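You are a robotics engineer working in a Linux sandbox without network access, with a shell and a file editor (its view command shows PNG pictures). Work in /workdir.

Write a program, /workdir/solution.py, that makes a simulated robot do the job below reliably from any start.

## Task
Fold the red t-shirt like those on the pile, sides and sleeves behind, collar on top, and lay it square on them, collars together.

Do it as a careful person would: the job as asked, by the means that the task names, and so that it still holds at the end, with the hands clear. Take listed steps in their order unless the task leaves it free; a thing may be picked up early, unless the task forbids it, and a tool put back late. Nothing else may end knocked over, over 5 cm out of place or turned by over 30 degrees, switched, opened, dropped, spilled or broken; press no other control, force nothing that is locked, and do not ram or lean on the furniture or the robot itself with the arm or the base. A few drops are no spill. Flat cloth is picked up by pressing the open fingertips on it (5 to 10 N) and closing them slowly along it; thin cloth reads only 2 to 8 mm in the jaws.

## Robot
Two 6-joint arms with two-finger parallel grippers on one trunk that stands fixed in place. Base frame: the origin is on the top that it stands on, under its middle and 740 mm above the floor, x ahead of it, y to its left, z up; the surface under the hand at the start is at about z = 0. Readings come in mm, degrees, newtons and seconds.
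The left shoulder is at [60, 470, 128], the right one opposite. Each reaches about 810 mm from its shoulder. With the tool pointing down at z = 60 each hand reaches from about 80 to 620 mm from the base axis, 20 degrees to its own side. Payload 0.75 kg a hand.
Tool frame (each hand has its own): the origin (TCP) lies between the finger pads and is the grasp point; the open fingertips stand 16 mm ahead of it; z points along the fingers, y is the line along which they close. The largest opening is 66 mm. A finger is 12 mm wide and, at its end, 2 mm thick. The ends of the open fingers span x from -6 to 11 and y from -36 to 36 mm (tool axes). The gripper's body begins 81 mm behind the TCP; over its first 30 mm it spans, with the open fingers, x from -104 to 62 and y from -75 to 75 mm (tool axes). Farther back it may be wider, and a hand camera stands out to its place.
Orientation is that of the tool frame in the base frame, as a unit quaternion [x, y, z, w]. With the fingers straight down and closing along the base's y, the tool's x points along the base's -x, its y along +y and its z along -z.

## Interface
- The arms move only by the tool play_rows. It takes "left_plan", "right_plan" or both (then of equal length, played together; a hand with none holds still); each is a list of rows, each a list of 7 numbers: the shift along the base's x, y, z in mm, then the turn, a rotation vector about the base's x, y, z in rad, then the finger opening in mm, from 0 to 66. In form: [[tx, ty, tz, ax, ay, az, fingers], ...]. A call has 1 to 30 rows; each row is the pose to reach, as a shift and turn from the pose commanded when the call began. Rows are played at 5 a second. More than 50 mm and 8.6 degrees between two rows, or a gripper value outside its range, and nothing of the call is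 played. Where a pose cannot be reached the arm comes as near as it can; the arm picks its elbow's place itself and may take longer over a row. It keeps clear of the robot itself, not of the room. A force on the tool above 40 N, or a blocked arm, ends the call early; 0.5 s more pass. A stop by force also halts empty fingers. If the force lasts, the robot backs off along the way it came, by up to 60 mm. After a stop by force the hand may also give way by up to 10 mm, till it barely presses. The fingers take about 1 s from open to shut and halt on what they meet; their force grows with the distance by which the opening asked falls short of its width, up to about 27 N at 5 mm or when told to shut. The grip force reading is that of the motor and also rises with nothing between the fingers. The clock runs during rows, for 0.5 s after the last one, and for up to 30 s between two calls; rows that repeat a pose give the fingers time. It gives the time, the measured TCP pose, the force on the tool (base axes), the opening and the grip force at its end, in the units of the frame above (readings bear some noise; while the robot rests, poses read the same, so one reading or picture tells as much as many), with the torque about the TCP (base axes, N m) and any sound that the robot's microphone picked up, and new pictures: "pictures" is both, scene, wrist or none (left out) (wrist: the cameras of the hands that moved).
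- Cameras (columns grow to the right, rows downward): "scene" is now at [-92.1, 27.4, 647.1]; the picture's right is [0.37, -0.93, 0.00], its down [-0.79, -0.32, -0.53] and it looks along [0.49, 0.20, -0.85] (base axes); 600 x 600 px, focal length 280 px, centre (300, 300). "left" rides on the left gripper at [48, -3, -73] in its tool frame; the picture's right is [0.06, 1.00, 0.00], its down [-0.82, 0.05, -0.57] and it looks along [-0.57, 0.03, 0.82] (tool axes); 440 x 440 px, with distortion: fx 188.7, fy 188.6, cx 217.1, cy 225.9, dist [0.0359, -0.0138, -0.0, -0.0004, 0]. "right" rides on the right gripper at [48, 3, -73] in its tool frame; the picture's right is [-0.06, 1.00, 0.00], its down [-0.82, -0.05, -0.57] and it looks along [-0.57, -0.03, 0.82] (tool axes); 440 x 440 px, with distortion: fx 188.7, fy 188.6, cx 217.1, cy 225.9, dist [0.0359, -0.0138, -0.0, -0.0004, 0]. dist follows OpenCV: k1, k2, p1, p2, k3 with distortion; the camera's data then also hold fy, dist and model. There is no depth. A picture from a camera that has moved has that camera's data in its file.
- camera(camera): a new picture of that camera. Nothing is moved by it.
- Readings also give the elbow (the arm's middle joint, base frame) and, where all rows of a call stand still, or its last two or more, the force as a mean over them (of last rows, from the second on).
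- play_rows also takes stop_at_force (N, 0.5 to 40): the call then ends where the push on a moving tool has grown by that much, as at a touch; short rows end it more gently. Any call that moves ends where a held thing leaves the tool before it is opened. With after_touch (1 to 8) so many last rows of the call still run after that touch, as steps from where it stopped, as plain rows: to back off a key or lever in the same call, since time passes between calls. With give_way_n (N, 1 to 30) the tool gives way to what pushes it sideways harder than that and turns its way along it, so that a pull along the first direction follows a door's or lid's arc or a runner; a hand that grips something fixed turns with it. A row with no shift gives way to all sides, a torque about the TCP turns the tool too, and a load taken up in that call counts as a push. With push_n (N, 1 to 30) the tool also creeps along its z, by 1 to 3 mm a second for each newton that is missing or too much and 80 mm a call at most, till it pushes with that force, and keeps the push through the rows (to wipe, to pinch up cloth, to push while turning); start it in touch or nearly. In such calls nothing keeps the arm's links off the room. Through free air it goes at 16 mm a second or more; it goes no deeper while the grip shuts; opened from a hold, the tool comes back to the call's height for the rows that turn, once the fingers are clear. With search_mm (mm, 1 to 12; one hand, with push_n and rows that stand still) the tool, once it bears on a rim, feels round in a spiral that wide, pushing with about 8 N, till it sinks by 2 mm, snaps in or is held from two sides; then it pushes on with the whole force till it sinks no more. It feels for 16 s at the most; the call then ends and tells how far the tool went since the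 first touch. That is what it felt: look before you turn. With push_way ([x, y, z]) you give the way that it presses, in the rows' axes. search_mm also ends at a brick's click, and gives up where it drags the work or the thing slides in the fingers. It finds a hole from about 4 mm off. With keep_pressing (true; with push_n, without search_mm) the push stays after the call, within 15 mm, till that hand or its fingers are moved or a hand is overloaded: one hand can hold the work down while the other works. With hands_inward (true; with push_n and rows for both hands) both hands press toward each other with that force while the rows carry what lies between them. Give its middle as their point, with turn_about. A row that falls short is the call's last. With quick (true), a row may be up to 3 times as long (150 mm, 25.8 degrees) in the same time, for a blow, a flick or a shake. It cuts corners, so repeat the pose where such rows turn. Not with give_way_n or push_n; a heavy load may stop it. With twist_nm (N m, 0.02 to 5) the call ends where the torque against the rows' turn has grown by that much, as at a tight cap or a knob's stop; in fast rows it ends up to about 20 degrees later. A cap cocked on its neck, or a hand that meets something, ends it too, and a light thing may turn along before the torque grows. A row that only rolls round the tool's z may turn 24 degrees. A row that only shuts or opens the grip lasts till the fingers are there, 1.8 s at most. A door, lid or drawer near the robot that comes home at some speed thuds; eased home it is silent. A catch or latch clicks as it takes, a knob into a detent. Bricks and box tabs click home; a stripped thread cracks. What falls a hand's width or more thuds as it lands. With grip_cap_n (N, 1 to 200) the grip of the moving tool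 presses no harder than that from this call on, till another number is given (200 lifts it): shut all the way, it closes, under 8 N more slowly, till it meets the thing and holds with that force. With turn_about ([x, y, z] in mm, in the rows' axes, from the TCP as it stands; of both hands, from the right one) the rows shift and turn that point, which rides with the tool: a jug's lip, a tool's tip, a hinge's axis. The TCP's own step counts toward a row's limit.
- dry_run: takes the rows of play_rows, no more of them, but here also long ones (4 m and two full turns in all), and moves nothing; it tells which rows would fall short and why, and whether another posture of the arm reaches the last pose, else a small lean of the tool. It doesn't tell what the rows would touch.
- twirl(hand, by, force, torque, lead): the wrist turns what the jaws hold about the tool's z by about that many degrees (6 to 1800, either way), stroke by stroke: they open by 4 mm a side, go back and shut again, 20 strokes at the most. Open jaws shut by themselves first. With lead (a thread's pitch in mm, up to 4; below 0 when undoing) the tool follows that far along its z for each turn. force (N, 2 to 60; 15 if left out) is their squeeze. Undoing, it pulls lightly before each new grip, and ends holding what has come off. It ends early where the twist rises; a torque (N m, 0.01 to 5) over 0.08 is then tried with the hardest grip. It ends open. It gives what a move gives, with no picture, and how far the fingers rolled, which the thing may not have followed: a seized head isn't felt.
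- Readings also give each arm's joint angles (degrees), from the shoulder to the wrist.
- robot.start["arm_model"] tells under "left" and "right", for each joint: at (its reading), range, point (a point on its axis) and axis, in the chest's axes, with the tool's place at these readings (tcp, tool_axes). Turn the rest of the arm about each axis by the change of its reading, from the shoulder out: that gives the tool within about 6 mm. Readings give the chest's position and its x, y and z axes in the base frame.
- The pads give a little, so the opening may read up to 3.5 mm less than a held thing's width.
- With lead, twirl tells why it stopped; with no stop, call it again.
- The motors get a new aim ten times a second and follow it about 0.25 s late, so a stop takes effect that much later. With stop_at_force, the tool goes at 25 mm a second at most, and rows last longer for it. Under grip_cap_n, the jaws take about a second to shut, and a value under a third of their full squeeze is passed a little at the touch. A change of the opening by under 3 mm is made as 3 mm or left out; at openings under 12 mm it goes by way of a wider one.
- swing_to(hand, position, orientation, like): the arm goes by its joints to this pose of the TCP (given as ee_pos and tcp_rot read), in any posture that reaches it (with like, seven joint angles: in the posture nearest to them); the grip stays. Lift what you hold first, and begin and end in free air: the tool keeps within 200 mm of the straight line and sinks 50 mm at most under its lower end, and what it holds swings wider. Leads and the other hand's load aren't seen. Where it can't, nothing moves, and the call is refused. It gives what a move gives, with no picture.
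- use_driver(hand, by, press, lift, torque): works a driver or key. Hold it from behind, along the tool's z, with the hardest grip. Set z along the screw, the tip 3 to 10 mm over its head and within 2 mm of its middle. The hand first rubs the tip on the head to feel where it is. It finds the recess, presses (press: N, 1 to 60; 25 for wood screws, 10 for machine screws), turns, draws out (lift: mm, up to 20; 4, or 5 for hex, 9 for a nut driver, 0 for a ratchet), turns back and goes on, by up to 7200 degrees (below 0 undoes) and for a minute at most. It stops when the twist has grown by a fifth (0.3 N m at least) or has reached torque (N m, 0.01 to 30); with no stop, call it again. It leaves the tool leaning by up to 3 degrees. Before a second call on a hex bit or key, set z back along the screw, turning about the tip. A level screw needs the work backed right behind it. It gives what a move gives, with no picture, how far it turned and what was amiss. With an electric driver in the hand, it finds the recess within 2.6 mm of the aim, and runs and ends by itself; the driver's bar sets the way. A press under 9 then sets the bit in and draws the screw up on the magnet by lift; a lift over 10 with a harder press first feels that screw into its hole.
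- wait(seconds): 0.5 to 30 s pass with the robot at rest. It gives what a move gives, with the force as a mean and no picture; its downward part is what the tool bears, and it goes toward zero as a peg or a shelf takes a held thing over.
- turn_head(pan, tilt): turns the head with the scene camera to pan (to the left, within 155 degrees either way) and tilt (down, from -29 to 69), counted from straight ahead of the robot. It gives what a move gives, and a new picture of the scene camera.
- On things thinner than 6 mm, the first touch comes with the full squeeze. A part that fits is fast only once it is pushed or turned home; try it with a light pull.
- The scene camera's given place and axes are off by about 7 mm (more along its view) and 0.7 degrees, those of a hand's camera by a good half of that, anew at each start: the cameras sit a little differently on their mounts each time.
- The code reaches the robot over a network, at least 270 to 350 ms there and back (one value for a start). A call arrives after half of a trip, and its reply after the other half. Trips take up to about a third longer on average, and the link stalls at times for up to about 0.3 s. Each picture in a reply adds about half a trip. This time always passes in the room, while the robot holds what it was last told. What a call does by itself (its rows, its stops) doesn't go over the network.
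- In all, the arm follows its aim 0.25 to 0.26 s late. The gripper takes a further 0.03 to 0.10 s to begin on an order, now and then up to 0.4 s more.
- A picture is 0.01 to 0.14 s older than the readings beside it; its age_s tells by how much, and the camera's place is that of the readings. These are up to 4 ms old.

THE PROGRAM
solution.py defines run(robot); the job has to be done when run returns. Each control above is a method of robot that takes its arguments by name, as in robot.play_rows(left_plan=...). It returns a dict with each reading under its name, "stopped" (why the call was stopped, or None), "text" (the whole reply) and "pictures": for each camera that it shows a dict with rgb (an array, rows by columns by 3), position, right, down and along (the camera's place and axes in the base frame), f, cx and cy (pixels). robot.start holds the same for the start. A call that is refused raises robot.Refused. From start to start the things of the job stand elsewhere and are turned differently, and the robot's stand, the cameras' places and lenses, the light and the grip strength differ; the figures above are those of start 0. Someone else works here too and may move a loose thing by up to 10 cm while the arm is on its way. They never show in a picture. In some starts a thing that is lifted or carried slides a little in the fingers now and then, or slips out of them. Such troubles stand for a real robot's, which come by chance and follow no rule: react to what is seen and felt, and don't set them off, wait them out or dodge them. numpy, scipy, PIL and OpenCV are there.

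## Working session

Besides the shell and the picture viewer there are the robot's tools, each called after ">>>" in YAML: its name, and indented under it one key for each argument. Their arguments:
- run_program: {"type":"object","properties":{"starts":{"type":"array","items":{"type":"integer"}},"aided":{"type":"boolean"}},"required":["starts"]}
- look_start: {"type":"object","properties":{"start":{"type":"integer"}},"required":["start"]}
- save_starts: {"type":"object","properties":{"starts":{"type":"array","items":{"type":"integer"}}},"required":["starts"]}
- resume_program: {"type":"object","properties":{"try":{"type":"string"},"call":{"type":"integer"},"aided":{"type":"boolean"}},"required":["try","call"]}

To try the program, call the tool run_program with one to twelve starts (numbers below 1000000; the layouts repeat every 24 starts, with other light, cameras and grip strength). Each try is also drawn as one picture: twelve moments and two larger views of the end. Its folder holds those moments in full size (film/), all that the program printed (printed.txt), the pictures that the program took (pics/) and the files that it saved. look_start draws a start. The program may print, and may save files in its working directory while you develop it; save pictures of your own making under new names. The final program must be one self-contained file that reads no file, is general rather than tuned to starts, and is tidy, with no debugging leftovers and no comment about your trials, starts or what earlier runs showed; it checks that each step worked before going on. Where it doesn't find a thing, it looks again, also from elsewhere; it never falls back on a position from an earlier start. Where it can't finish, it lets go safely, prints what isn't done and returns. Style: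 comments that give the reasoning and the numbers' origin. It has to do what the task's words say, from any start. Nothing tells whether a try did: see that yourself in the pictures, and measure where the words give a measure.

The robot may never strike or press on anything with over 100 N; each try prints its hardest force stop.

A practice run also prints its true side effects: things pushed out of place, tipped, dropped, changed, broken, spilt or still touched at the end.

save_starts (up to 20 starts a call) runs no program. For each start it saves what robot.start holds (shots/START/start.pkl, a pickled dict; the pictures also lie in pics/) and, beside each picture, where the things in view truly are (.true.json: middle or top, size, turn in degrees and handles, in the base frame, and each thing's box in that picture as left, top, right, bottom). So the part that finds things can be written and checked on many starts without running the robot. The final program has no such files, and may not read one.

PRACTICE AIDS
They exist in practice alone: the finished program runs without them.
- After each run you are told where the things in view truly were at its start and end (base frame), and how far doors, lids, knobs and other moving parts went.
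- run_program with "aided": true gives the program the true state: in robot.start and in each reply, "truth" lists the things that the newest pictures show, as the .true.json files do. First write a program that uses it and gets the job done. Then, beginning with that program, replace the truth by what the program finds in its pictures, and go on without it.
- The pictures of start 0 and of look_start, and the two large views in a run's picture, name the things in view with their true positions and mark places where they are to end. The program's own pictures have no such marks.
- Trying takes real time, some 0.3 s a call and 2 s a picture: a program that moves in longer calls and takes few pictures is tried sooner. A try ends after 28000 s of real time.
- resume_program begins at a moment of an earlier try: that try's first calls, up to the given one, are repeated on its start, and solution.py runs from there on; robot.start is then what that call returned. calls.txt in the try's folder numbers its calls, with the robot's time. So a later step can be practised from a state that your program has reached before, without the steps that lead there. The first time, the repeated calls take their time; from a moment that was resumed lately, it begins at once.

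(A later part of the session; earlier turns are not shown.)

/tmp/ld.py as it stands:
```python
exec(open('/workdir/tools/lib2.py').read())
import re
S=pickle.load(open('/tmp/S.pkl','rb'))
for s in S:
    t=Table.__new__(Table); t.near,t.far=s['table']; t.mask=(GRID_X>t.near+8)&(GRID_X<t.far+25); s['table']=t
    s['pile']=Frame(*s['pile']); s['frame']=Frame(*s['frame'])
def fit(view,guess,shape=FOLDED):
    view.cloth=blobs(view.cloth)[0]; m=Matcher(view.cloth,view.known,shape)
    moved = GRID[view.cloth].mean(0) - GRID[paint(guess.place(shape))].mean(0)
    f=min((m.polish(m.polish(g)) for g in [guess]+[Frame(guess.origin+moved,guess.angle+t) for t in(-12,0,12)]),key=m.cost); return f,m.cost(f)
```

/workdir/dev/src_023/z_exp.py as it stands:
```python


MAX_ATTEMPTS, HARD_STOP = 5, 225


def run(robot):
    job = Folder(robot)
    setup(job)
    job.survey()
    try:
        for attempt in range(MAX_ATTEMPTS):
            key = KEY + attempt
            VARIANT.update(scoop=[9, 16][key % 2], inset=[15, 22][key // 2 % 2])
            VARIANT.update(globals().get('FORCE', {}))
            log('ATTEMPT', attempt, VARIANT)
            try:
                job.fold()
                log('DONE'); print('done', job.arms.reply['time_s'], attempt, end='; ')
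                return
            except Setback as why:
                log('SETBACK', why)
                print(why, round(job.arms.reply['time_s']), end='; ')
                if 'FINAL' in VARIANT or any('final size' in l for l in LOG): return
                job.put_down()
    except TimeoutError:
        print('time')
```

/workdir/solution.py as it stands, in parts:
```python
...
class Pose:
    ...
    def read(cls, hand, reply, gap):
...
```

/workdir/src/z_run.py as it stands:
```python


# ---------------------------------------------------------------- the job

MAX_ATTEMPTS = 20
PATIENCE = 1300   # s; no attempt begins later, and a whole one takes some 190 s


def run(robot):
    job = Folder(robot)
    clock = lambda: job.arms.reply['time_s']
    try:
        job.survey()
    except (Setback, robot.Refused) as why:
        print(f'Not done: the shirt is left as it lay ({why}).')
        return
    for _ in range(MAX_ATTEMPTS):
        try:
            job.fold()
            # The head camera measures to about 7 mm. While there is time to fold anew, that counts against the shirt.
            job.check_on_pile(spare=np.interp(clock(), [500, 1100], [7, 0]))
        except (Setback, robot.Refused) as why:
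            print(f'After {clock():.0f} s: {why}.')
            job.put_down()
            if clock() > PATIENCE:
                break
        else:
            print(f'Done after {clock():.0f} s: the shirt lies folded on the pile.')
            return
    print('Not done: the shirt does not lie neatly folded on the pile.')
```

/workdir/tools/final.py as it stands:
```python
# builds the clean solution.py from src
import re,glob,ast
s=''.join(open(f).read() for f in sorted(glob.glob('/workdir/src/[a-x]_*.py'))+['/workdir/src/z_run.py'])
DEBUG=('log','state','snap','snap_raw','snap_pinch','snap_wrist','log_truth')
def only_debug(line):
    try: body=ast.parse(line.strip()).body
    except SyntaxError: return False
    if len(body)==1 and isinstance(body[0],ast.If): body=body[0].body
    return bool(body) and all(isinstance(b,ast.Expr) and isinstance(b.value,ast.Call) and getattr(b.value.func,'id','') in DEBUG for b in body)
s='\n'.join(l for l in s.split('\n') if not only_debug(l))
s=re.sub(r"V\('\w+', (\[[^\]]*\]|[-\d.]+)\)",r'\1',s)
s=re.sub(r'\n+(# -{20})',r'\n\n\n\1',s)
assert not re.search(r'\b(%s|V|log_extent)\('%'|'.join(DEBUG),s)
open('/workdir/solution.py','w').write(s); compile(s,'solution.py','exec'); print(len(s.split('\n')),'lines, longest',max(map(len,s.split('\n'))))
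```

```bash
cd /workdir && cat src/y_debug.py src/z_exp.py; SLOT=0 python3 tools/mock.py 670 255 -141 -9 2>&1 | tail
```

```text
import json, sys, time
LOG, T0, JOB, KEY, VARIANT, SNAPS = [], time.time(), None, 0, {}, [0]
def log(*a):
    line = ' '.join(str(x) for x in a)
    if JOB: line = '%5.1f #%d ' % (JOB.arms.reply['time_s'], JOB.calls) + line
    LOG.append(line)
    if JOB:
        with open('log.txt', 'a') as f: f.write(line + '\n')
def log_extent(mask, frame, axis, marks):
    out = []
    for m in marks:
        try: out.append(extent(mask, frame, axis, [m])[0])
        except Setback: out.append([np.nan] * 2)
    return np.array(out).T.tolist()
def V(name, default):
    return VARIANT.get(name, default)
def state(job, tag, *hands):
    r = job.arms.reply
    t = [t for t in r.get('truth') or [] if t['name'].startswith('red')]
    log(tag, 'real %.0f' % (time.time() - T0), *['%s %s F%s w%s/%s' % (h[0], job.place_of(h).round(), np.round(r[h + '_force']), r[h + '_grip_width'], r[h + '_finger_force']) for h in hands],
        *([np.array(t[0]['own_corners']).astype(int).tolist(), t[0]['neck'], t[0]['top_z']] if t and tag.split()[0] not in ('pinched',) else []))
    t = [t for t in r.get('truth') or [] if t['name'].startswith('folded blue')]
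    if t:
        now = np.r_[t[0]['centre'][:2], t[0]['yaw']]
        if PILES and np.abs(now - PILES[-1]).max() > 1.5: log('PILE MOVED', now - PILES[-1], 'at', tag)
        PILES.append(now)
PILES = []
def log_truth(job):
    for t in job.arms.reply.get('truth') or []:
        if t['name'].startswith(('red', 'folded')): log('TRUTH', json.dumps(t))
def _save(tag, im):
    SNAPS[0] += 1
    if JOB: cv2.imwrite('snap_%03d_%s.jpg' % (SNAPS[0], tag), np.ascontiguousarray(im[:, :, ::-1]), [cv2.IMWRITE_JPEG_QUALITY, 92])
def _draw(view, poly=None, dots=()):
    im = np.clip(view.rgb ** 0.8 * 200, 0, 255).astype(np.uint8); im[~view.seen] = 0
    if poly is not None:
        for p in resample(poly, 10): cv2.circle(im, tuple(int(v) for v in to_cell(p).round()), 0, (0, 255, 0), 1)
    for p in dots: cv2.circle(im, tuple(int(v) for v in to_cell(p).round()), 2, (0, 255, 255), -1)
    return im
def _crop(im, x1, x0, y1, y0):
    a, b = to_cell([x1, y1]).astype(int), to_cell([x0, y0]).astype(int)
    return im[max(a[1], 0):b[1], max(a[0], 0):b[0]]
def snap(tag, view, poly=None, dots=(), box=(620, 20, 540, -200), around=None):
    if around is not None: box = (around[0] + 160, around[0] - 160, around[1] + 160, around[1] - 160)
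    _save(tag, _crop(_draw(view, poly, dots), *box))
def snap_wrist(job):
    _save('wrist', job.robot.camera(camera='right')['pictures']['right']['rgb'])
def snap_raw(tag, camera):
    _save('raw' + tag, camera['rgb'][90:480, 110:520])
def snap_pinch(view, close, grip, pose, shift):
    ends = lambda c: [c + s * grip.gap / 2 * way(pose.yaw + 90) for s in (-1, 1)]
    cut = lambda im, c: cv2.getRectSubPix(im, (110, 110), tuple(float(v) for v in to_cell(c)))
    c = grip.spot + (0 if shift is None else shift)
    _save('pinch' + pose.hand[0], np.vstack([cut(_draw(view, dots=ends(grip.spot)), grip.spot), cut(_draw(close, dots=ends(c)), c)]))
class Counted:
    def __init__(s, robot, job): s.robot, s.job, s.start, s.Refused = robot, job, robot.start, robot.Refused
    def __getattr__(s, name):
        def call(**kw):
            if s.job.arms.reply['time_s'] > globals().get('HARD_STOP', 1e9): raise TimeoutError
            r = getattr(s.robot, name)(**kw); s.job.calls += 1
            with open('texts.txt', 'a') as f: f.write('--- %d %s\n%s\n' % (s.job.calls, name, '\n'.join(l for l in r['text'].split('\n') if not l.startswith(('left_', 'right_', 'chest', 'head', 'time_s')))[:600]))
            return r
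        return call
def setup(job):
    global JOB, KEY
    JOB = job; job.calls = 0
    job.robot = job.arms.robot = Counted(job.robot, job)
    t = [t for t in job.robot.start.get('truth') or [] if t['name'].startswith('red')]
    if t:
        n = min(range(24), key=lambda n: dist(HEAPS[n], t[0]['centre']))
        KEY = ORDER.index(n) if n in ORDER else n
        log('layout', n, 'key', KEY)
ORDER = [1, 3, 6, 8, 11, 12, 13, 14, 16, 17, 19, 21]
HEAPS = [[222, 184], [90, 149], [51, 211], [169, 197], [93, 211], [141, 243], [129, 221], [105, 160], [74, 167], [22, 209], [144, 50], [174, 90], [120, 107], [56, 166], [110, 143], [112, 170], [15, 179], [243, 183], [92, 149], [81, 205], [12, 156], [101, 155], [152, 136], [85, 159]]


MAX_ATTEMPTS, HARD_STOP = 5, 262


def run(robot):
    job = Folder(robot)
    setup(job)
    job.survey()
    try:
        for attempt in range(MAX_ATTEMPTS):
            key = KEY + attempt
            VARIANT.update(relay=[6, 10][key % 2])
            VARIANT.update(globals().get('FORCE', {}))
            log('ATTEMPT', attempt, VARIANT)
            try:
                job.fold()
                job.check_on_pile(7)
                log('DONE'); print('done', job.arms.reply['time_s'], attempt, end='; ')
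                return
            except Setback as why:
                log('SETBACK', why)
                print(why, round(job.arms.reply['time_s']), end='; ')
                if 'FINAL' in VARIANT or any('see the shirt on the pile' in l for l in LOG): return
                job.put_down()
    except TimeoutError:
        print('time')
On the pile: edges off by 6 mm, size by 8 mm, collar by 0 mm; sides straight within 2 mm.
After 153 s: the chest is not on top.
Not done: the shirt does not lie neatly folded on the pile.
Traceback (most recent call last):
  File "/workdir/tools/mock.py", line 102, in <module>
    finally: print(open('log.txt').read()); print('cpu',time.time()-t0)
                   ~~~~^^^^^^^^^^^
FileNotFoundError: [Errno 2] No such file or directory: 'log.txt'
```

```bash
cd /workdir && python3 tools/final.py && python3 - <<'E'
import symtable,builtins,re,ast
s=open('/workdir/solution.py').read()
G={}; exec(compile(s,'s','exec'),G)
def walk(t):
    for sym in t.get_symbols():
        if sym.is_global() and sym.is_referenced() and sym.get_name() not in G and not hasattr(builtins,sym.get_name()): print('UNDEFINED',sym.get_name(),t.get_name())
        if t.get_type()=='function' and sym.is_local() and not sym.is_referenced() and sym.get_name() not in('_','self') and not sym.get_name().startswith('.'):
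            kids=[]
            def free(c):
                return any(x.get_name()==sym.get_name() and x.is_free() for x in c.get_symbols()) or any(free(k) for k in c.get_children())
            if not any(free(c) for c in t.get_children()): print('unused local',sym.get_name(),t.get_name())
    for c in t.get_children(): walk(c)
walk(symtable.symtable(s,'s','exec'))
for n in G:
    if not n.startswith('__') and len(re.findall(r'\b%s\b'%n,s))<2: print('unused global',n)
for node in ast.walk(ast.parse(s)):
    if isinstance(node,ast.FunctionDef) and len(re.findall(r'\b%s\b'%node.name,s))<2: print('unused def',node.name)
E
mkdir -p dev/src_final1 && cp src/*.py dev/src_final1/ && cp solution.py dev/solution_final1.py; nproc
```

```text
1435 lines, longest 125
unused local room kept_clear
unused local apart kept_clear
unused local splay kept_clear
unused local short between
unused local k leg_rows
unused local anchor move
unused local least_area blobs
unused local labels blobs
unused local marks resample
unused local straight corners
unused local across search
unused local sunk search
unused local hand shift
unused local spot shift
unused local alike shift
unused local a shift
unused local grips choose_poses
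unused local high travel
unused local rise let_go
unused local middle both
unused local heading both
unused local span both
unused local tilt both
unused local share both
unused local moved see
unused local frame lambda
unused local frame end_grips
unused local down end_grips
unused local inset end_grips
unused local how end_grips
unused local view turn_strip
unused local angle lambda
unused local k lambda
unused local z lambda
unused global SHIRT
2
```

```bash
cd /workdir && python3 - <<'E'
p='src/d_shapes.py'; s=open(p).read()
line=[l for l in s.split('\n') if l.startswith('SHIRT = ')][0]
open(p,'w').write(s.replace(line+'\n',''))
p='src/y_debug.py'; s=open(p).read(); open(p,'w').write(s+line+'\n')
E
python3 tools/final.py && cp src/*.py dev/src_final1/ && cp solution.py dev/solution_final1.py && sed -n 484,512p solution.py && python3 -c "
G={}; exec(open('/workdir/solution.py').read(),G); print('ok')"
```

```text
1434 lines, longest 125
# The flat shirt, measured in pictures: [down from the neck's corners, across from the middle].
NECK, SHOULDER_SEAM, SLEEVE_TIP, CUFF_END, ARMPIT, HEM_CORNER = (
    np.array(p, float) for p in ([0, 53], [44, 137], [111, 247], [196, 195], [185, 163], [437, 155]))
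PRINT = np.array([114., 0])   # the yellow sun on the chest
LENGTH = HEM_CORNER[0]
MIRROR = np.array([1, -1])
COLLAR = [[12, 0], [9, 30], NECK, [11, 64]]


def both_sides(half):
    """A symmetric outline, anticlockwise, from its half that starts at the neck's middle."""
    half = np.array(half, float)
    return np.vstack([half[::-1], half[1:] * MIRROR])


SHIRT_TOP = np.array([(SLEEVE_TIP + 2 * CUFF_END) / 3, SLEEVE_TIP, SHOULDER_SEAM,
                      *COLLAR[::-1], *MIRROR * np.array(COLLAR[1:])])
# The pile's half width is 90 mm, and a fold spreads by 9 mm when the shirt is turned over. The
# side folds close in toward the hem, so that it hides under the top half with its loose flaps.
SHOULDER_CREASE, HEM_CREASE = 81, 68
# Sliding and turning the shirt draws its collar toward the second side, so both folds lie so far that way.
DRIFT = 9
# The lower body, seen from the middle of the hem.
SHIRT_HEM = both_sides([[0, 0], [3, 155], [130, 159]])
# Collar, open side and hem of a shirt whose other side is folded in.
OPEN_SIDE = np.array([[LENGTH + 2, -45], [LENGTH + 3, 0], HEM_CORNER, ARMPIT, CUFF_END, SLEEVE_TIP, SHOULDER_SEAM,
                      *COLLAR[::-1], [9, -30], [2, -46]], float)
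ONE_SIDE_IN = np.vstack([OPEN_SIDE, [[24, DRIFT - SHOULDER_CREASE], [LENGTH, -HEM_CREASE], OPEN_SIDE[0]]])
STRIP = both_sides([*COLLAR, [18, SHOULDER_CREASE - 4], [28, SHOULDER_CREASE], [LENGTH - 2, HEM_CREASE], [LENGTH, 0]])
ok
```

>>> run_program:
  starts: [120,121,122,123,124,125,126,127,128,129,130,131]

```text
start 120: the program ran to its end; ended at 181 s after 57 calls; force stops 0; side effects: none; picture: runs/025_start120/film.png
truly, at the start (base frame, mm): red t-shirt middle [222.0, 184.0, 32.0], its own corners (two of the hem, then the upper outer ends) [[177.0, 192.0, 2.0], [220.0, 171.0, 1.0], [262.0, 101.0, 1.0], [225.0, 293.0, 4.0]], the middle of its top edge [276.0, 205.0, 2.0], 21% lying open; softener bottle middle [600.0, -510.0, 125.0], turned -98.0 degrees; laundry soap middle [610.0, -400.0, 18.0], turned -78.0 degrees; folded blue t-shirt middle [255.0, -141.0, 31.0], turned -99.0 degrees; folded green t-shirt middle [252.0, -154.0, 10.0], turned -101.0 degrees
truly, at the end (base frame, mm): red t-shirt middle [250.0, -136.0, 59.0], its own corners (two of the hem, then the upper outer ends) [[323.0, -110.0, 44.0], [324.0, -178.0, 49.0], [330.0, -103.0, 60.0], [282.0, -183.0, 56.0]], the middle of its top edge [360.0, -163.0, 43.0], 25% lying open; folded blue t-shirt middle [255.0, -141.0, 31.0], turned -99.0 degrees; plastic bowl middle [540.0, 650.0, 48.0], turned -90.0 degrees; folded green t-shirt middle [252.0, -154.0, 10.0], turned -101.0 degrees; softener bottle middle [600.0, -510.0, 125.0], turned -98.0 degrees; laundry soap middle [610.0, -400.0, 18.0], turned -78.0 degrees
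On the pile: edges off by 13 mm, size by 11 mm, collar by 8 mm; sides straight within 4 mm.
Done after 181 s: the shirt lies folded on the pile.

start 121: the program ran to its end; ended at 369 s after 119 calls; force stops 0; side effects: none; picture: runs/025_start121/film.png
truly, at the start (base frame, mm): red t-shirt middle [90.0, 149.0, 32.0], its own corners (two of the hem, then the upper outer ends) [[44.0, 151.0, 2.0], [90.0, 135.0, 1.0], [141.0, 72.0, 1.0], [78.0, 257.0, 4.0]], the middle of its top edge [140.0, 176.0, 2.0], 21% lying open; softener bottle middle [550.0, -560.0, 125.0], turned -98.0 degrees; laundry soap middle [560.0, -450.0, 18.0], turned -78.0 degrees; folded blue t-shirt middle [118.0, -197.0, 31.0], turned -79.0 degrees; folded green t-shirt middle [120.0, -199.0, 10.0], turned -82.0 degrees; plastic bowl middle [490.0, 600.0, 48.0], turned -90.0 degrees
truly, at the end (base frame, mm): red t-shirt middle [109.0, -195.0, 57.0], its own corners (two of the hem, then the upper outer ends) [[182.0, -154.0, 45.0], [190.0, -232.0, 47.0], [163.0, -119.0, 62.0], [158.0, -175.0, 62.0]], the middle of its top edge [219.0, -167.0, 43.0], 26% lying open; plastic bowl middle [490.0, 600.0, 48.0], turned -90.0 degrees; folded blue t-shirt middle [118.0, -197.0, 31.0], turned -79.0 degrees; folded green t-shirt middle [120.0, -199.0, 10.0], turned -82.0 degrees; softener bottle middle [550.0, -560.0, 125.0], turned -98.0 degrees; laundry soap middle [560.0, -450.0, 18.0], turned -78.0 degrees
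After 171 s: the fingers shut on nothing.
On the pile: edges off by 8 mm, size by 5 mm, collar by 7 mm; sides straight within 7 mm.
Done after 369 s: the shirt lies folded on the pile.

start 122: the program ran to its end; ended at 202 s after 61 calls; force stops 0; side effects: none; picture: runs/025_start122/film.png
truly, at the start (base frame, mm): red t-shirt middle [51.0, 211.0, 32.0], its own corners (two of the hem, then the upper outer ends) [[5.0, 208.0, 2.0], [52.0, 197.0, 1.0], [110.0, 141.0, 1.0], [26.0, 317.0, 4.0]], the middle of its top edge [97.0, 245.0, 2.0], 21% lying open; softener bottle middle [500.0, -510.0, 125.0], turned -98.0 degrees; laundry soap middle [510.0, -400.0, 18.0], turned -78.0 degrees; plastic bowl middle [440.0, 650.0, 48.0], turned -90.0 degrees; folded blue t-shirt middle [176.0, -184.0, 31.0], turned -64.0 degrees; folded green t-shirt middle [178.0, -194.0, 10.0], turned -67.0 degrees
truly, at the end (base frame, mm): red t-shirt middle [171.0, -180.0, 56.0], its own corners (two of the hem, then the upper outer ends) [[213.0, -95.0, 45.0], [264.0, -171.0, 43.0], [192.0, -103.0, 63.0], [205.0, -155.0, 47.0]], the middle of its top edge [280.0, -138.0, 42.0], 28% lying open; plastic bowl middle [440.0, 650.0, 48.0], turned -90.0 degrees; softener bottle middle [500.0, -510.0, 125.0], turned -98.0 degrees; folded blue t-shirt middle [176.0, -184.0, 31.0], turned -64.0 degrees; folded green t-shirt middle [178.0, -194.0, 10.0], turned -67.0 degrees; laundry soap middle [510.0, -400.0, 18.0], turned -78.0 degrees
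On the pile: edges off by 9 mm, size by 4 mm, collar by 2 mm; sides straight within 4 mm.
Done after 202 s: the shirt lies folded on the pile.

start 123: the program ran to its end; ended at 1440 s after 418 calls; force stops 0; side effects: none; picture: runs/025_start123/film.png
truly, at the start (base frame, mm): red t-shirt middle [169.0, 197.0, 32.0], its own corners (two of the hem, then the upper outer ends) [[124.0, 209.0, 2.0], [165.0, 183.0, 1.0], [200.0, 110.0, 1.0], [182.0, 305.0, 4.0]], the middle of its top edge [224.0, 212.0, 2.0], 21% lying open; softener bottle middle [600.0, -510.0, 125.0], turned -98.0 degrees; laundry soap middle [610.0, -400.0, 18.0], turned -78.0 degrees; plastic bowl middle [540.0, 650.0, 48.0], turned -90.0 degrees; folded blue t-shirt middle [182.0, -163.0, 31.0], turned -92.0 degrees; folded green t-shirt middle [180.0, -174.0, 10.0], turned -95.0 degrees
truly, at the end (base frame, mm): red t-shirt middle [181.0, -163.0, 55.0], its own corners (two of the hem, then the upper outer ends) [[234.0, -77.0, 53.0], [237.0, -215.0, 55.0], [254.0, -112.0, 50.0], [235.0, -157.0, 47.0]], the middle of its top edge [302.0, -169.0, 29.0], 29% lying open; folded blue t-shirt middle [182.0, -163.0, 31.0], turned -93.0 degrees; folded green t-shirt middle [180.0, -174.0, 10.0], turned -95.0 degrees; plastic bowl middle [540.0, 650.0, 48.0], turned -90.0 degrees; softener bottle middle [600.0, -510.0, 125.0], turned -98.0 degrees; laundry soap middle [610.0, -400.0, 18.0], turned -78.0 degrees
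On the pile: edges off by 20 mm, size by 21 mm, collar by 0 mm; sides straight within 4 mm.
After 185 s: the shirt does not lie square on the pile.
After 213 s: the cloth is not where it was seen.
On the pile: edges off by 28 mm, size by 33 mm, collar by 7 mm; sides straight within 12 mm.
After 697 s: the shirt does not lie square on the pile, and the shirt is not the size of the others, and something sticks out of the folded shirt.
After 712 s: the fingers shut on nothing.
On the pile: edges off by 17 mm, size by 29 mm, collar by 8 mm; sides straight within 7 mm.
After 980 s: the shirt is not the size of the others.
On the pile: edges off by 18 mm, size by 25 mm, collar by 3 mm; sides straight within 7 mm.
After 1436 s: the shirt is not the size of the others.
Not done: the shirt does not lie neatly folded on the pile.

start 124: the program ran to its end; ended at 460 s after 139 calls; force stops 0; side effects: none; picture: runs/025_start124/film.png
truly, at the start (base frame, mm): red t-shirt middle [93.0, 211.0, 32.0], its own corners (two of the hem, then the upper outer ends) [[48.0, 223.0, 2.0], [89.0, 197.0, 1.0], [125.0, 125.0, 1.0], [105.0, 319.0, 4.0]], the middle of its top edge [148.0, 227.0, 2.0], 21% lying open; softener bottle middle [500.0, -510.0, 125.0], turned -98.0 degrees; laundry soap middle [510.0, -400.0, 18.0], turned -78.0 degrees; plastic bowl middle [440.0, 650.0, 48.0], turned -90.0 degrees; folded blue t-shirt middle [79.0, -213.0, 31.0], turned -97.0 degrees
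truly, at the end (base frame, mm): red t-shirt middle [72.0, -222.0, 55.0], its own corners (two of the hem, then the upper outer ends) [[143.0, -169.0, 54.0], [107.0, -339.0, 9.0], [156.0, -186.0, 55.0], [113.0, -245.0, 49.0]], the middle of its top edge [197.0, -229.0, 40.0], 30% lying open; plastic bowl middle [440.0, 650.0, 48.0], turned -90.0 degrees; softener bottle middle [500.0, -510.0, 125.0], turned -98.0 degrees; folded blue t-shirt middle [79.0, -213.0, 31.0], turned -97.0 degrees; folded green t-shirt middle [76.0, -228.0, 10.0], turned -100.0 degrees; laundry soap middle [510.0, -400.0, 18.0], turned -78.0 degrees
On the pile: edges off by 21 mm, size by 31 mm, collar by 13 mm; sides straight within 6 mm.
After 170 s: the shirt does not lie square on the pile, and the shirt is not the size of the others.
On the pile: edges off by 17 mm, size by 9 mm, collar by 10 mm; sides straight within 6 mm.
Done after 459 s: the shirt lies folded on the pile.

start 125: the program ran to its end; ended at 1104 s after 331 calls; force stops 0; side effects: none; picture: runs/025_start125/film.png
truly, at the start (base frame, mm): red t-shirt middle [141.0, 243.0, 32.0], its own corners (two of the hem, then the upper outer ends) [[100.0, 264.0, 2.0], [135.0, 230.0, 1.0], [153.0, 151.0, 1.0], [177.0, 345.0, 4.0]], the middle of its top edge [198.0, 246.0, 2.0], 21% lying open; softener bottle middle [550.0, -460.0, 125.0], turned -98.0 degrees; laundry soap middle [560.0, -350.0, 18.0], turned -78.0 degrees
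truly, at the end (base frame, mm): red t-shirt middle [225.0, -80.0, 57.0], its own corners (two of the hem, then the upper outer ends) [[296.0, -43.0, 47.0], [288.0, -142.0, 48.0], [289.0, -43.0, 60.0], [277.0, -82.0, 48.0]], the middle of its top edge [336.0, -140.0, 43.0], 26% lying open; plastic bowl middle [490.0, 700.0, 48.0], turned -90.0 degrees; softener bottle middle [550.0, -460.0, 125.0], turned -98.0 degrees; folded blue t-shirt middle [234.0, -85.0, 31.0], turned -114.0 degrees; laundry soap middle [560.0, -350.0, 18.0], turned -78.0 degrees; folded green t-shirt middle [228.0, -86.0, 10.0], turned -117.0 degrees
On the pile: edges off by 8 mm, size by 13 mm, collar by 24 mm; sides straight within 9 mm.
After 161 s: something sticks out of the folded shirt, and the collar does not lie open in the middle.
After 326 s: no corner of the shirt is within reach.
After 419 s: no corner of the shirt is within reach.
On the pile: edges off by 12 mm, size by 15 mm, collar by 27 mm; sides straight within 6 mm.
After 845 s: the collar does not lie open in the middle.
On the pile: edges off by 8 mm, size by 6 mm, collar by 5 mm; sides straight within 7 mm.
Done after 1104 s: the shirt lies folded on the pile.

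start 126: the program ran to its end; ended at 0 s after 1 calls; force stops 0; side effects: none; picture: runs/025_start126/film.png
truly, at the start (base frame, mm): red t-shirt middle [129.0, 221.0, 32.0], its own corners (two of the hem, then the upper outer ends) [[85.0, 237.0, 2.0], [124.0, 208.0, 1.0], [154.0, 133.0, 1.0], [149.0, 328.0, 4.0]], the middle of its top edge [185.0, 233.0, 2.0], 21% lying open; softener bottle middle [550.0, -510.0, 125.0], turned -98.0 degrees; laundry soap middle [560.0, -400.0, 18.0], turned -78.0 degrees; plastic bowl middle [490.0, 650.0, 48.0], turned -90.0 degrees; folded blue t-shirt middle [215.0, -131.0, 31.0], turned -76.0 degrees; folded green t-shirt middle [217.0, -133.0, 10.0], turned -78.0 degrees
truly, at the end (base frame, mm): red t-shirt middle [129.0, 221.0, 32.0], its own corners (two of the hem, then the upper outer ends) [[85.0, 237.0, 2.0], [124.0, 208.0, 1.0], [154.0, 133.0, 1.0], [149.0, 328.0, 4.0]], the middle of its top edge [185.0, 233.0, 2.0], 21% lying open; softener bottle middle [550.0, -510.0, 125.0], turned -98.0 degrees; laundry soap middle [560.0, -400.0, 18.0], turned -78.0 degrees; plastic bowl middle [490.0, 650.0, 48.0], turned -90.0 degrees; folded blue t-shirt middle [215.0, -131.0, 31.0], turned -76.0 degrees; folded green t-shirt middle [217.0, -133.0, 10.0], turned -78.0 degrees
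Not done: the shirt is left as it lay (no such method).

start 127: the program ran to its end; ended at 764 s after 225 calls; force stops 0; side effects: none; picture: runs/025_start127/film.png
truly, at the start (base frame, mm): red t-shirt middle [105.0, 160.0, 32.0], its own corners (two of the hem, then the upper outer ends) [[58.0, 159.0, 2.0], [105.0, 145.0, 1.0], [158.0, 85.0, 1.0], [87.0, 267.0, 4.0]], the middle of its top edge [153.0, 189.0, 2.0], 21% lying open; softener bottle middle [550.0, -560.0, 125.0], turned -98.0 degrees; laundry soap middle [560.0, -450.0, 18.0], turned -78.0 degrees; plastic bowl middle [490.0, 600.0, 48.0], turned -90.0 degrees
truly, at the end (base frame, mm): red t-shirt middle [7.0, -251.0, 56.0], its own corners (two of the hem, then the upper outer ends) [[71.0, -195.0, 46.0], [84.0, -250.0, 54.0], [73.0, -182.0, 59.0], [36.0, -292.0, 50.0]], the middle of its top edge [116.0, -223.0, 44.0], 25% lying open; plastic bowl middle [490.0, 600.0, 48.0], turned -90.0 degrees; folded blue t-shirt middle [32.0, -258.0, 31.0], turned -85.0 degrees; folded green t-shirt middle [33.0, -262.0, 10.0], turned -88.0 degrees; softener bottle middle [550.0, -560.0, 125.0], turned -98.0 degrees; laundry soap middle [560.0, -450.0, 18.0], turned -78.0 degrees
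On the pile: edges off by 19 mm, size by 15 mm, collar by 5 mm; sides straight within 8 mm.
After 193 s: the shirt does not lie square on the pile.
On the pile: edges off by 23 mm, size by 27 mm, collar by 4 mm; sides straight within 8 mm.
After 470 s: the shirt does not lie square on the pile, and the shirt is not the size of the others.
On the pile: edges off by 20 mm, size by 13 mm, collar by 18 mm; sides straight within 5 mm.
Done after 764 s: the shirt lies folded on the pile.

start 128: the program ran to its end; ended at 884 s after 261 calls; force stops 0; side effects: none; picture: runs/025_start128/film.png
truly, at the start (base frame, mm): red t-shirt middle [74.0, 167.0, 32.0], its own corners (two of the hem, then the upper outer ends) [[28.0, 173.0, 2.0], [72.0, 153.0, 1.0], [117.0, 86.0, 1.0], [71.0, 276.0, 4.0]], the middle of its top edge [126.0, 190.0, 2.0], 21% lying open; softener bottle middle [550.0, -460.0, 125.0], turned -98.0 degrees; laundry soap middle [560.0, -350.0, 18.0], turned -78.0 degrees; plastic bowl middle [490.0, 700.0, 48.0], turned -90.0 degrees; folded blue t-shirt middle [134.0, -191.0, 31.0], turned -71.0 degrees; folded green t-shirt middle [137.0, -197.0, 10.0], turned -73.0 degrees
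truly, at the end (base frame, mm): red t-shirt middle [122.0, -202.0, 56.0], its own corners (two of the hem, then the upper outer ends) [[178.0, -144.0, 54.0], [207.0, -215.0, 47.0], [194.0, -140.0, 45.0], [160.0, -222.0, 52.0]], the middle of its top edge [223.0, -155.0, 43.0], 27% lying open; folded blue t-shirt middle [135.0, -189.0, 31.0], turned -74.0 degrees; folded green t-shirt middle [137.0, -192.0, 10.0], turned -76.0 degrees; plastic bowl middle [494.0, 702.0, 48.0], turned -90.0 degrees; softener bottle middle [550.0, -460.0, 125.0], turned -98.0 degrees; laundry soap middle [560.0, -350.0, 18.0], turned -78.0 degrees
On the pile: edges off by 16 mm, size by 30 mm, collar by 7 mm; sides straight within 7 mm.
After 190 s: the shirt is not the size of the others.
On the pile: edges off by 15 mm, size by 26 mm, collar by 20 mm; sides straight within 8 mm.
After 464 s: the shirt is not the size of the others.
After 491 s: the cloth is not where it was seen.
After 666 s: the hands were held up.
On the pile: edges off by 18 mm, size by 17 mm, collar by 20 mm; sides straight within 3 mm.
Done after 883 s: the shirt lies folded on the pile.

start 129: the program ran to its end; ended at 875 s after 256 calls; force stops 0; side effects: none; picture: runs/025_start129/film.png
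truly, at the start (base frame, mm): red t-shirt middle [22.0, 209.0, 32.0], its own corners (two of the hem, then the upper outer ends) [[-20.0, 227.0, 2.0], [17.0, 196.0, 1.0], [41.0, 119.0, 1.0], [50.0, 314.0, 4.0]], the middle of its top edge [79.0, 216.0, 2.0], 21% lying open; softener bottle middle [500.0, -510.0, 125.0], turned -98.0 degrees; laundry soap middle [510.0, -400.0, 18.0], turned -78.0 degrees; plastic bowl middle [440.0, 650.0, 48.0], turned -90.0 degrees
truly, at the end (base frame, mm): red t-shirt middle [83.0, -194.0, 56.0], its own corners (two of the hem, then the upper outer ends) [[157.0, -165.0, 60.0], [164.0, -229.0, 44.0], [168.0, -156.0, 56.0], [132.0, -216.0, 51.0]], the middle of its top edge [193.0, -179.0, 43.0], 28% lying open; plastic bowl middle [440.0, 650.0, 48.0], turned -90.0 degrees; softener bottle middle [500.0, -510.0, 125.0], turned -98.0 degrees; folded blue t-shirt middle [86.0, -187.0, 31.0], turned -93.0 degrees; laundry soap middle [510.0, -400.0, 18.0], turned -78.0 degrees; folded green t-shirt middle [84.0, -198.0, 10.0], turned -95.0 degrees
On the pile: edges off by 20 mm, size by 33 mm, collar by 15 mm; sides straight within 6 mm.
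After 191 s: the shirt does not lie square on the pile, and the shirt is not the size of the others.
After 340 s: the collar did not come to lie open.
After 568 s: the hands cannot reach the cloth.
On the pile: edges off by 13 mm, size by 18 mm, collar by 14 mm; sides straight within 8 mm.
Done after 875 s: the shirt lies folded on the pile.

start 130: the program ran to its end; ended at 169 s after 54 calls; force stops 0; side effects: none; picture: runs/025_start130/film.png
truly, at the start (base frame, mm): red t-shirt middle [144.0, 50.0, 32.0], its own corners (two of the hem, then the upper outer ends) [[98.0, 50.0, 2.0], [144.0, 36.0, 1.0], [198.0, -26.0, 1.0], [128.0, 157.0, 4.0]], the middle of its top edge [194.0, 79.0, 2.0], 21% lying open; softener bottle middle [550.0, -560.0, 125.0], turned -98.0 degrees; laundry soap middle [560.0, -450.0, 18.0], turned -78.0 degrees; plastic bowl middle [490.0, 600.0, 48.0], turned -90.0 degrees; folded blue t-shirt middle [70.0, -214.0, 31.0], turned -88.0 degrees
truly, at the end (base frame, mm): red t-shirt middle [61.0, -215.0, 58.0], its own corners (two of the hem, then the upper outer ends) [[135.0, -170.0, 43.0], [112.0, -248.0, 54.0], [119.0, -153.0, 63.0], [110.0, -171.0, 60.0]], the middle of its top edge [176.0, -208.0, 43.0], 25% lying open; plastic bowl middle [490.0, 600.0, 48.0], turned -90.0 degrees; folded blue t-shirt middle [70.0, -214.0, 31.0], turned -88.0 degrees; folded green t-shirt middle [70.0, -222.0, 10.0], turned -91.0 degrees; softener bottle middle [550.0, -560.0, 125.0], turned -98.0 degrees; laundry soap middle [560.0, -450.0, 18.0], turned -78.0 degrees
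On the pile: edges off by 10 mm, size by 10 mm, collar by 9 mm; sides straight within 7 mm.
Done after 169 s: the shirt lies folded on the pile.

start 131: the program ran to its end; ended at 1569 s after 464 calls; force stops 0; side effects: none; picture: runs/025_start131/film.png
truly, at the start (base frame, mm): red t-shirt middle [174.0, 90.0, 32.0], its own corners (two of the hem, then the upper outer ends) [[128.0, 86.0, 2.0], [176.0, 76.0, 1.0], [234.0, 20.0, 1.0], [148.0, 195.0, 4.0]], the middle of its top edge [220.0, 124.0, 2.0], 21% lying open; softener bottle middle [600.0, -510.0, 125.0], turned -98.0 degrees; laundry soap middle [610.0, -400.0, 18.0], turned -78.0 degrees; plastic bowl middle [540.0, 650.0, 48.0], turned -90.0 degrees; folded blue t-shirt middle [78.0, -225.0, 31.0], turned -87.0 degrees; folded green t-shirt middle [79.0, -232.0, 10.0], turned -90.0 degrees
truly, at the end (base frame, mm): red t-shirt middle [76.0, -217.0, 55.0], its own corners (two of the hem, then the upper outer ends) [[128.0, -163.0, 49.0], [171.0, -264.0, 43.0], [174.0, -225.0, 50.0], [101.0, -220.0, 48.0]], the middle of its top edge [193.0, -191.0, 40.0], 29% lying open; folded blue t-shirt middle [78.0, -225.0, 31.0], turned -88.0 degrees; folded green t-shirt middle [78.0, -232.0, 10.0], turned -90.0 degrees; plastic bowl middle [540.0, 650.0, 48.0], turned -90.0 degrees; softener bottle middle [600.0, -510.0, 125.0], turned -98.0 degrees; laundry soap middle [610.0, -400.0, 18.0], turned -78.0 degrees
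After 106 s: the sides are not folded to the width of the pile.
On the pile: edges off by 21 mm, size by 21 mm, collar by 34 mm; sides straight within 7 mm.
After 307 s: the shirt does not lie square on the pile, and the collar does not lie open in the middle.
After 336 s: the cloth is not where it was seen.
After 342 s: the cloth is not where it was seen.
On the pile: edges off by 11 mm, size by 10 mm, collar by 24 mm; sides straight within 3 mm.
After 616 s: the collar does not lie open in the middle.
On the pile: edges off by 16 mm, size by 24 mm, collar by 8 mm; sides straight within 5 mm.
After 854 s: the shirt is not the size of the others.
After 882 s: the cloth is not where it was seen.
After 888 s: the cloth is not where it was seen.
On the pile: edges off by 11 mm, size by 19 mm, collar by 25 mm; sides straight within 7 mm.
After 1168 s: the collar does not lie open in the middle.
On the pile: edges off by 14 mm, size by 26 mm, collar by 27 mm; sides straight within 6 mm.
After 1565 s: the shirt is not the size of the others, and the collar does not lie open in the middle.
Not done: the shirt does not lie neatly folded on the pile.
```

```bash
cd /workdir && ls runs/025_start126 runs/025_start126/pics runs/025_start124 && cat runs/025_start126/pics/*scene*.json | head -40; ls runs/025_start124/film; cat tools/endpics.py
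```

```text
runs/025_start124:
calls.txt
film
film.png
pics
printed.txt
solution.py

runs/025_start126:
film
film.png
pics
printed.txt
solution.py

runs/025_start126/pics:
000_left.json
000_left.png
000_right.json
000_right.png
000_scene.json
000_scene.png
{"position": [-3951.0, 217.0, 1439.7], "right": [-0.5483, -0.8363, 0.0], "down": [-0.285, 0.1869, -0.9401], "along": [0.7862, -0.5155, -0.3408], "f": 341.3, "cx": 300.0, "cy": 300.0, "age_s": 0.047}00_0s.png
01_30s.png
02_62s.png
03_100s.png
04_140s.png
05_170s.png
06_215s.png
07_265s.png
08_320s.png
09_407s.png
10_448s.png
11_460s.png
# usage: endpics.py RUN[,RUN] [starts] : the head camera's picture of each final, enlarged
import re
exec(open('/workdir/tools/lib2.py').read())
ims=[]
for k in sys.argv[1].split(','):
  for d in runs(int(k)):
    if len(sys.argv)>2 and str(num(d)) not in sys.argv[2].split(','): continue
    L=open(d+'/log.txt').read()
    m=re.search(r'see the shirt on the pile \[\s*(\S+)\s+(\S+)\s*\] (\S+)',L)
    if not m: continue
    fr=Frame([float(m[1]),float(m[2])],float(m[3])); found=None
    for f in sorted(glob.glob(d+'/pics/*_scene.json')):
        c=load(f[:-5]); u=project(c,at(fr.place([108,0]),60))[0]
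        im=cv2.getRectSubPix(c['rgb'],(150,150),tuple(map(float,u))); p=im[45:105,45:105].astype(float)
        sun=((p[...,2]<0.8*p[...,1])&(p[...,1]>0.8*p[...,0])&(p[...,0]>120)).sum(); dark=(im.max(-1)<60).mean()
        if sun>250 and (found is None or dark<found[0]-0.002): found=dark,im
        elif found is not None and sun<250: break
    if found:
        im=found[1]; im=np.clip((im/np.percentile(im,97))**0.9*250,0,255).astype(np.uint8)
        ims.append(label(cv2.resize(im,None,fx=2.7,fy=2.7,interpolation=cv2.INTER_CUBIC),'%s/%d'%(k,num(d))))
tile(ims,4,'/workdir/out/a.png')
```

View /workdir/runs/025_start126/film.png

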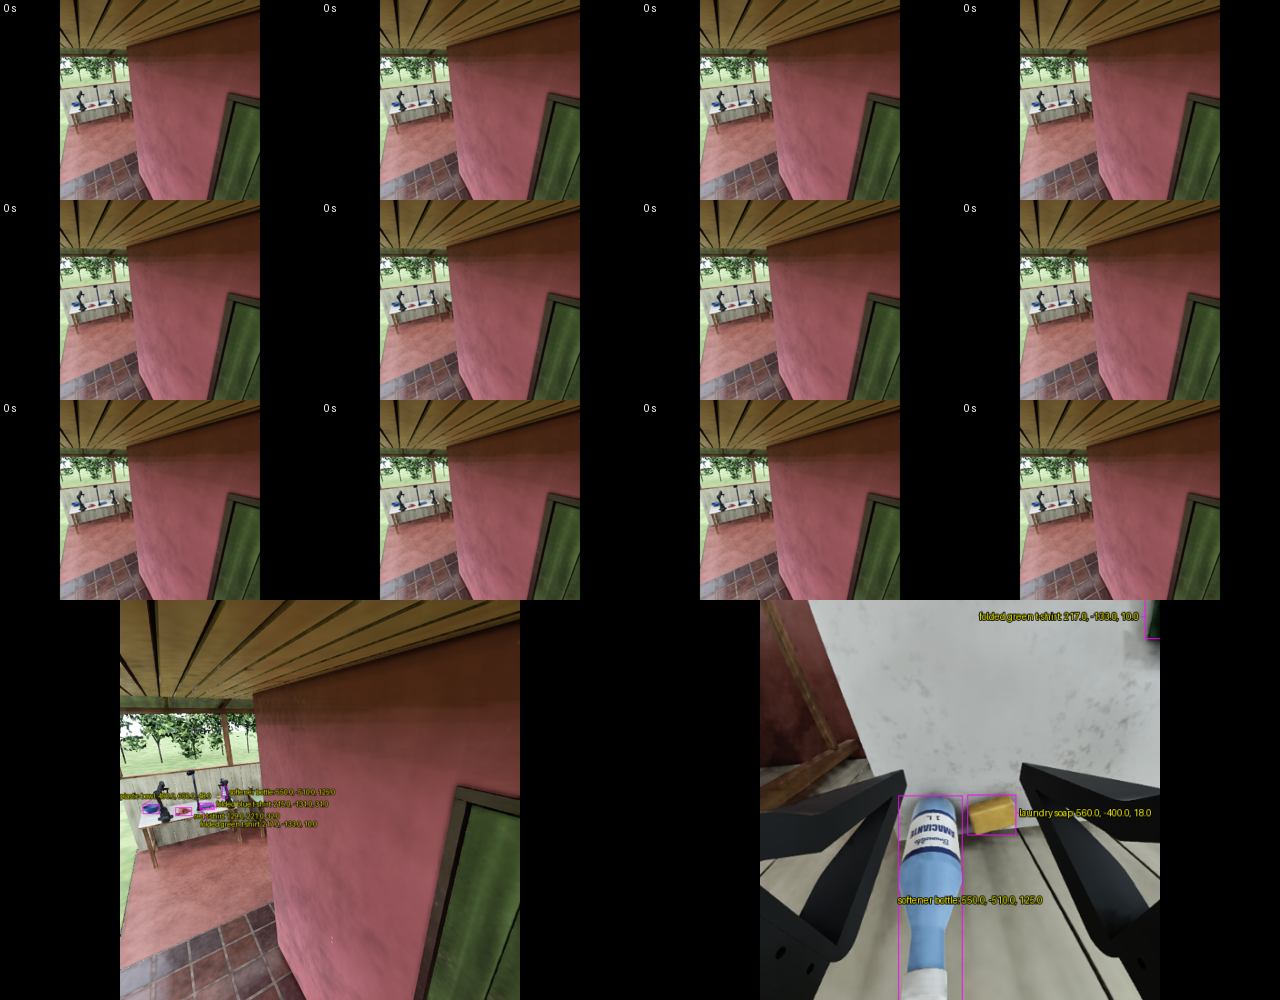

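```bash
cd /workdir && head -12 runs/025_start124/calls.txt; ls runs/025_start124/pics | head -30; cat tools/lib2.py; cat /tmp/chk.py
```

```text
1 1.5 s turn_head
2 3.5 s play_rows
3 6.7 s play_rows
4 11.2 s play_rows
5 18.0 s play_rows
6 19.3 s play_rows
7 22.2 s play_rows
8 30.3 s play_rows
9 34.2 s play_rows
10 37.4 s play_rows
11 39.6 s play_rows
12 41.6 s play_rows
000_left.json
000_left.png
000_right.json
000_right.png
000_scene.json
000_scene.png
001_scene.json
001_scene.png
002_scene.json
002_scene.png
003_left.json
003_left.png
008_scene.json
008_scene.png
009_right.json
009_right.png
013_scene.json
013_scene.png
015_right.json
015_right.png
019_scene.json
019_scene.png
021_left.json
021_left.png
030_scene.json
030_scene.png
031_left.json
031_left.png
031_right.json
031_right.png
import json,glob,sys,os,pickle
def log(*a): print(*a)
for _f in sorted(glob.glob('/workdir/src/[a-y]_*.py')): exec(compile(open(_f).read(),_f,'exec'))
def load(f):
    f=f[:-4] if f.endswith('.png') else f
    c=json.load(open(f+'.json')); c['rgb']=cv2.imread(f+'.png')[:,:,::-1].copy()
    return c
def show(v,crop=(700,-200,620,-380),edge=True):
    im=np.clip(v.rgb*200,0,255).astype(np.uint8); im[~v.seen]=0
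    im[~v.known]=(im[~v.known]*0.6+np.array([0,50,0])).astype(np.uint8)
    if edge and v.cloth is not None:
        cs=cv2.findContours(v.cloth.astype(np.uint8),cv2.RETR_LIST,cv2.CHAIN_APPROX_NONE)[0]; cv2.drawContours(im,cs,-1,(0,255,255),1)
    return im
def crop(im,x1=700,x0=-200,y1=620,y0=-380):
    a=to_cell([x1,y1]).astype(int); b=to_cell([x0,y0]).astype(int); return im[max(a[1],0):b[1],max(a[0],0):b[0]].copy()
def dot(im,p,col=(255,255,0),r=3): cv2.circle(im,tuple(to_cell(p).round().astype(int)),r,col,-1)
def line(im,P,col=(0,255,0),closed=False): cv2.polylines(im,[np.round(16*to_cell(np.array(P,float))).astype(np.int32)],closed,col,1,cv2.LINE_AA,4)
def tile(ims,cols,out,scale=1):
    ims=list(ims)
    H=max(i.shape[0] for i in ims);W=max(i.shape[1] for i in ims)
    ims=[cv2.copyMakeBorder(i,0,H-i.shape[0]+2,0,W-i.shape[1]+2,cv2.BORDER_CONSTANT) for i in ims]
    while len(ims)%cols: ims.append(np.zeros_like(ims[0]))
    m=np.vstack([np.hstack(ims[i:i+cols]) for i in range(0,len(ims),cols)])
    if scale!=1: m=cv2.resize(m,None,fx=scale,fy=scale,interpolation=cv2.INTER_AREA if scale<1 else cv2.INTER_CUBIC)
    cv2.imwrite(out,m[:,:,::-1])
def label(im,t,s=0.55):
    im=np.ascontiguousarray(im); cv2.putText(im,str(t),(4,16),0,s,(0,0,0),3); cv2.putText(im,str(t),(4,16),0,s,(255,255,0),1); return im
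def truth_of(n):
    T={}
    for m in [k for k in map(int,os.listdir('/workdir/shots')) if k%24==n%24]:
        for g in glob.glob(f'/workdir/shots/{m}/pics/*.true.json'):
            for t in json.load(open(g))['things']: T[t['name']]=t
    return T
def runs(k): return sorted(glob.glob(f'/workdir/runs/{k:03d}_*'),key=lambda d:int(d.split('start')[1]))
def num(d): return int(d.split('start')[1])

class DV:
    def __init__(s,o):
        u=lambda a:np.unpackbits(a)[:GRID_X.size].reshape(GRID_X.shape)>0
        s.cloth,s.known,s.yellow=u(o['cloth']),u(o['known']),u(o['yellow']); s.jpg=o['jpg']
    def im(s): return cv2.imdecode(s.jpg,1)
def dataset(): return [o for f in sorted(glob.glob('/workdir/dev/ds_*.pkl')) for o in pickle.load(open(f,'rb'))]
def held_by(o,h):
    d=np.linalg.norm(o['own']-o['hands'][h],axis=1); k=int(np.argmin(d))
    return 'abBA'[k] if d[k]<60 else 'n' if np.linalg.norm(o['neck']-o['hands'][h])<95 else '?'
def state_of(o): return ''.join(held_by(o,h) for h in sorted(o['hands']))
exec(open('/tmp/ld.py').read())
def snap(*a,**k): pass
snap_wrist=state=log_truth=snap
OUT=[]
def log(*a):
    if a[0] in('final size','miss'): OUT.append(' '.join(map(str,a)))
class R: start={'left_grip_width':0,'right_grip_width':0}
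ims=[]
for s in S:
    j=Folder(R); j.table=s['table']; j.arms.room.pile=s['pile']; j.arms.reply={'pictures':{'scene':s['final']}}
    res=[];OUT.clear()
    for sp in(7,0):
        try: j.check_on_pile(sp); res.append('OK')
        except Setback as w: res.append(str(w).replace('the shirt ','').replace('the ','')[:60])
    tr=''
    if s['blue']:
        tp=Frame(s['blue']['centre'][:2],s['blue']['yaw']-90); c=tp.local(np.array(s['red']['corners'])); tr='true %s'%(np.c_[c.min(0),c.max(0)]-[[-114.5,114.5],[-94.5,94.5]]).round().astype(int).tolist()
    print(s['name'].ljust(6),OUT[0][11:] if OUT else '',tr,'|',res[0],'|',res[1] if res[1]!=res[0] else '=')
```

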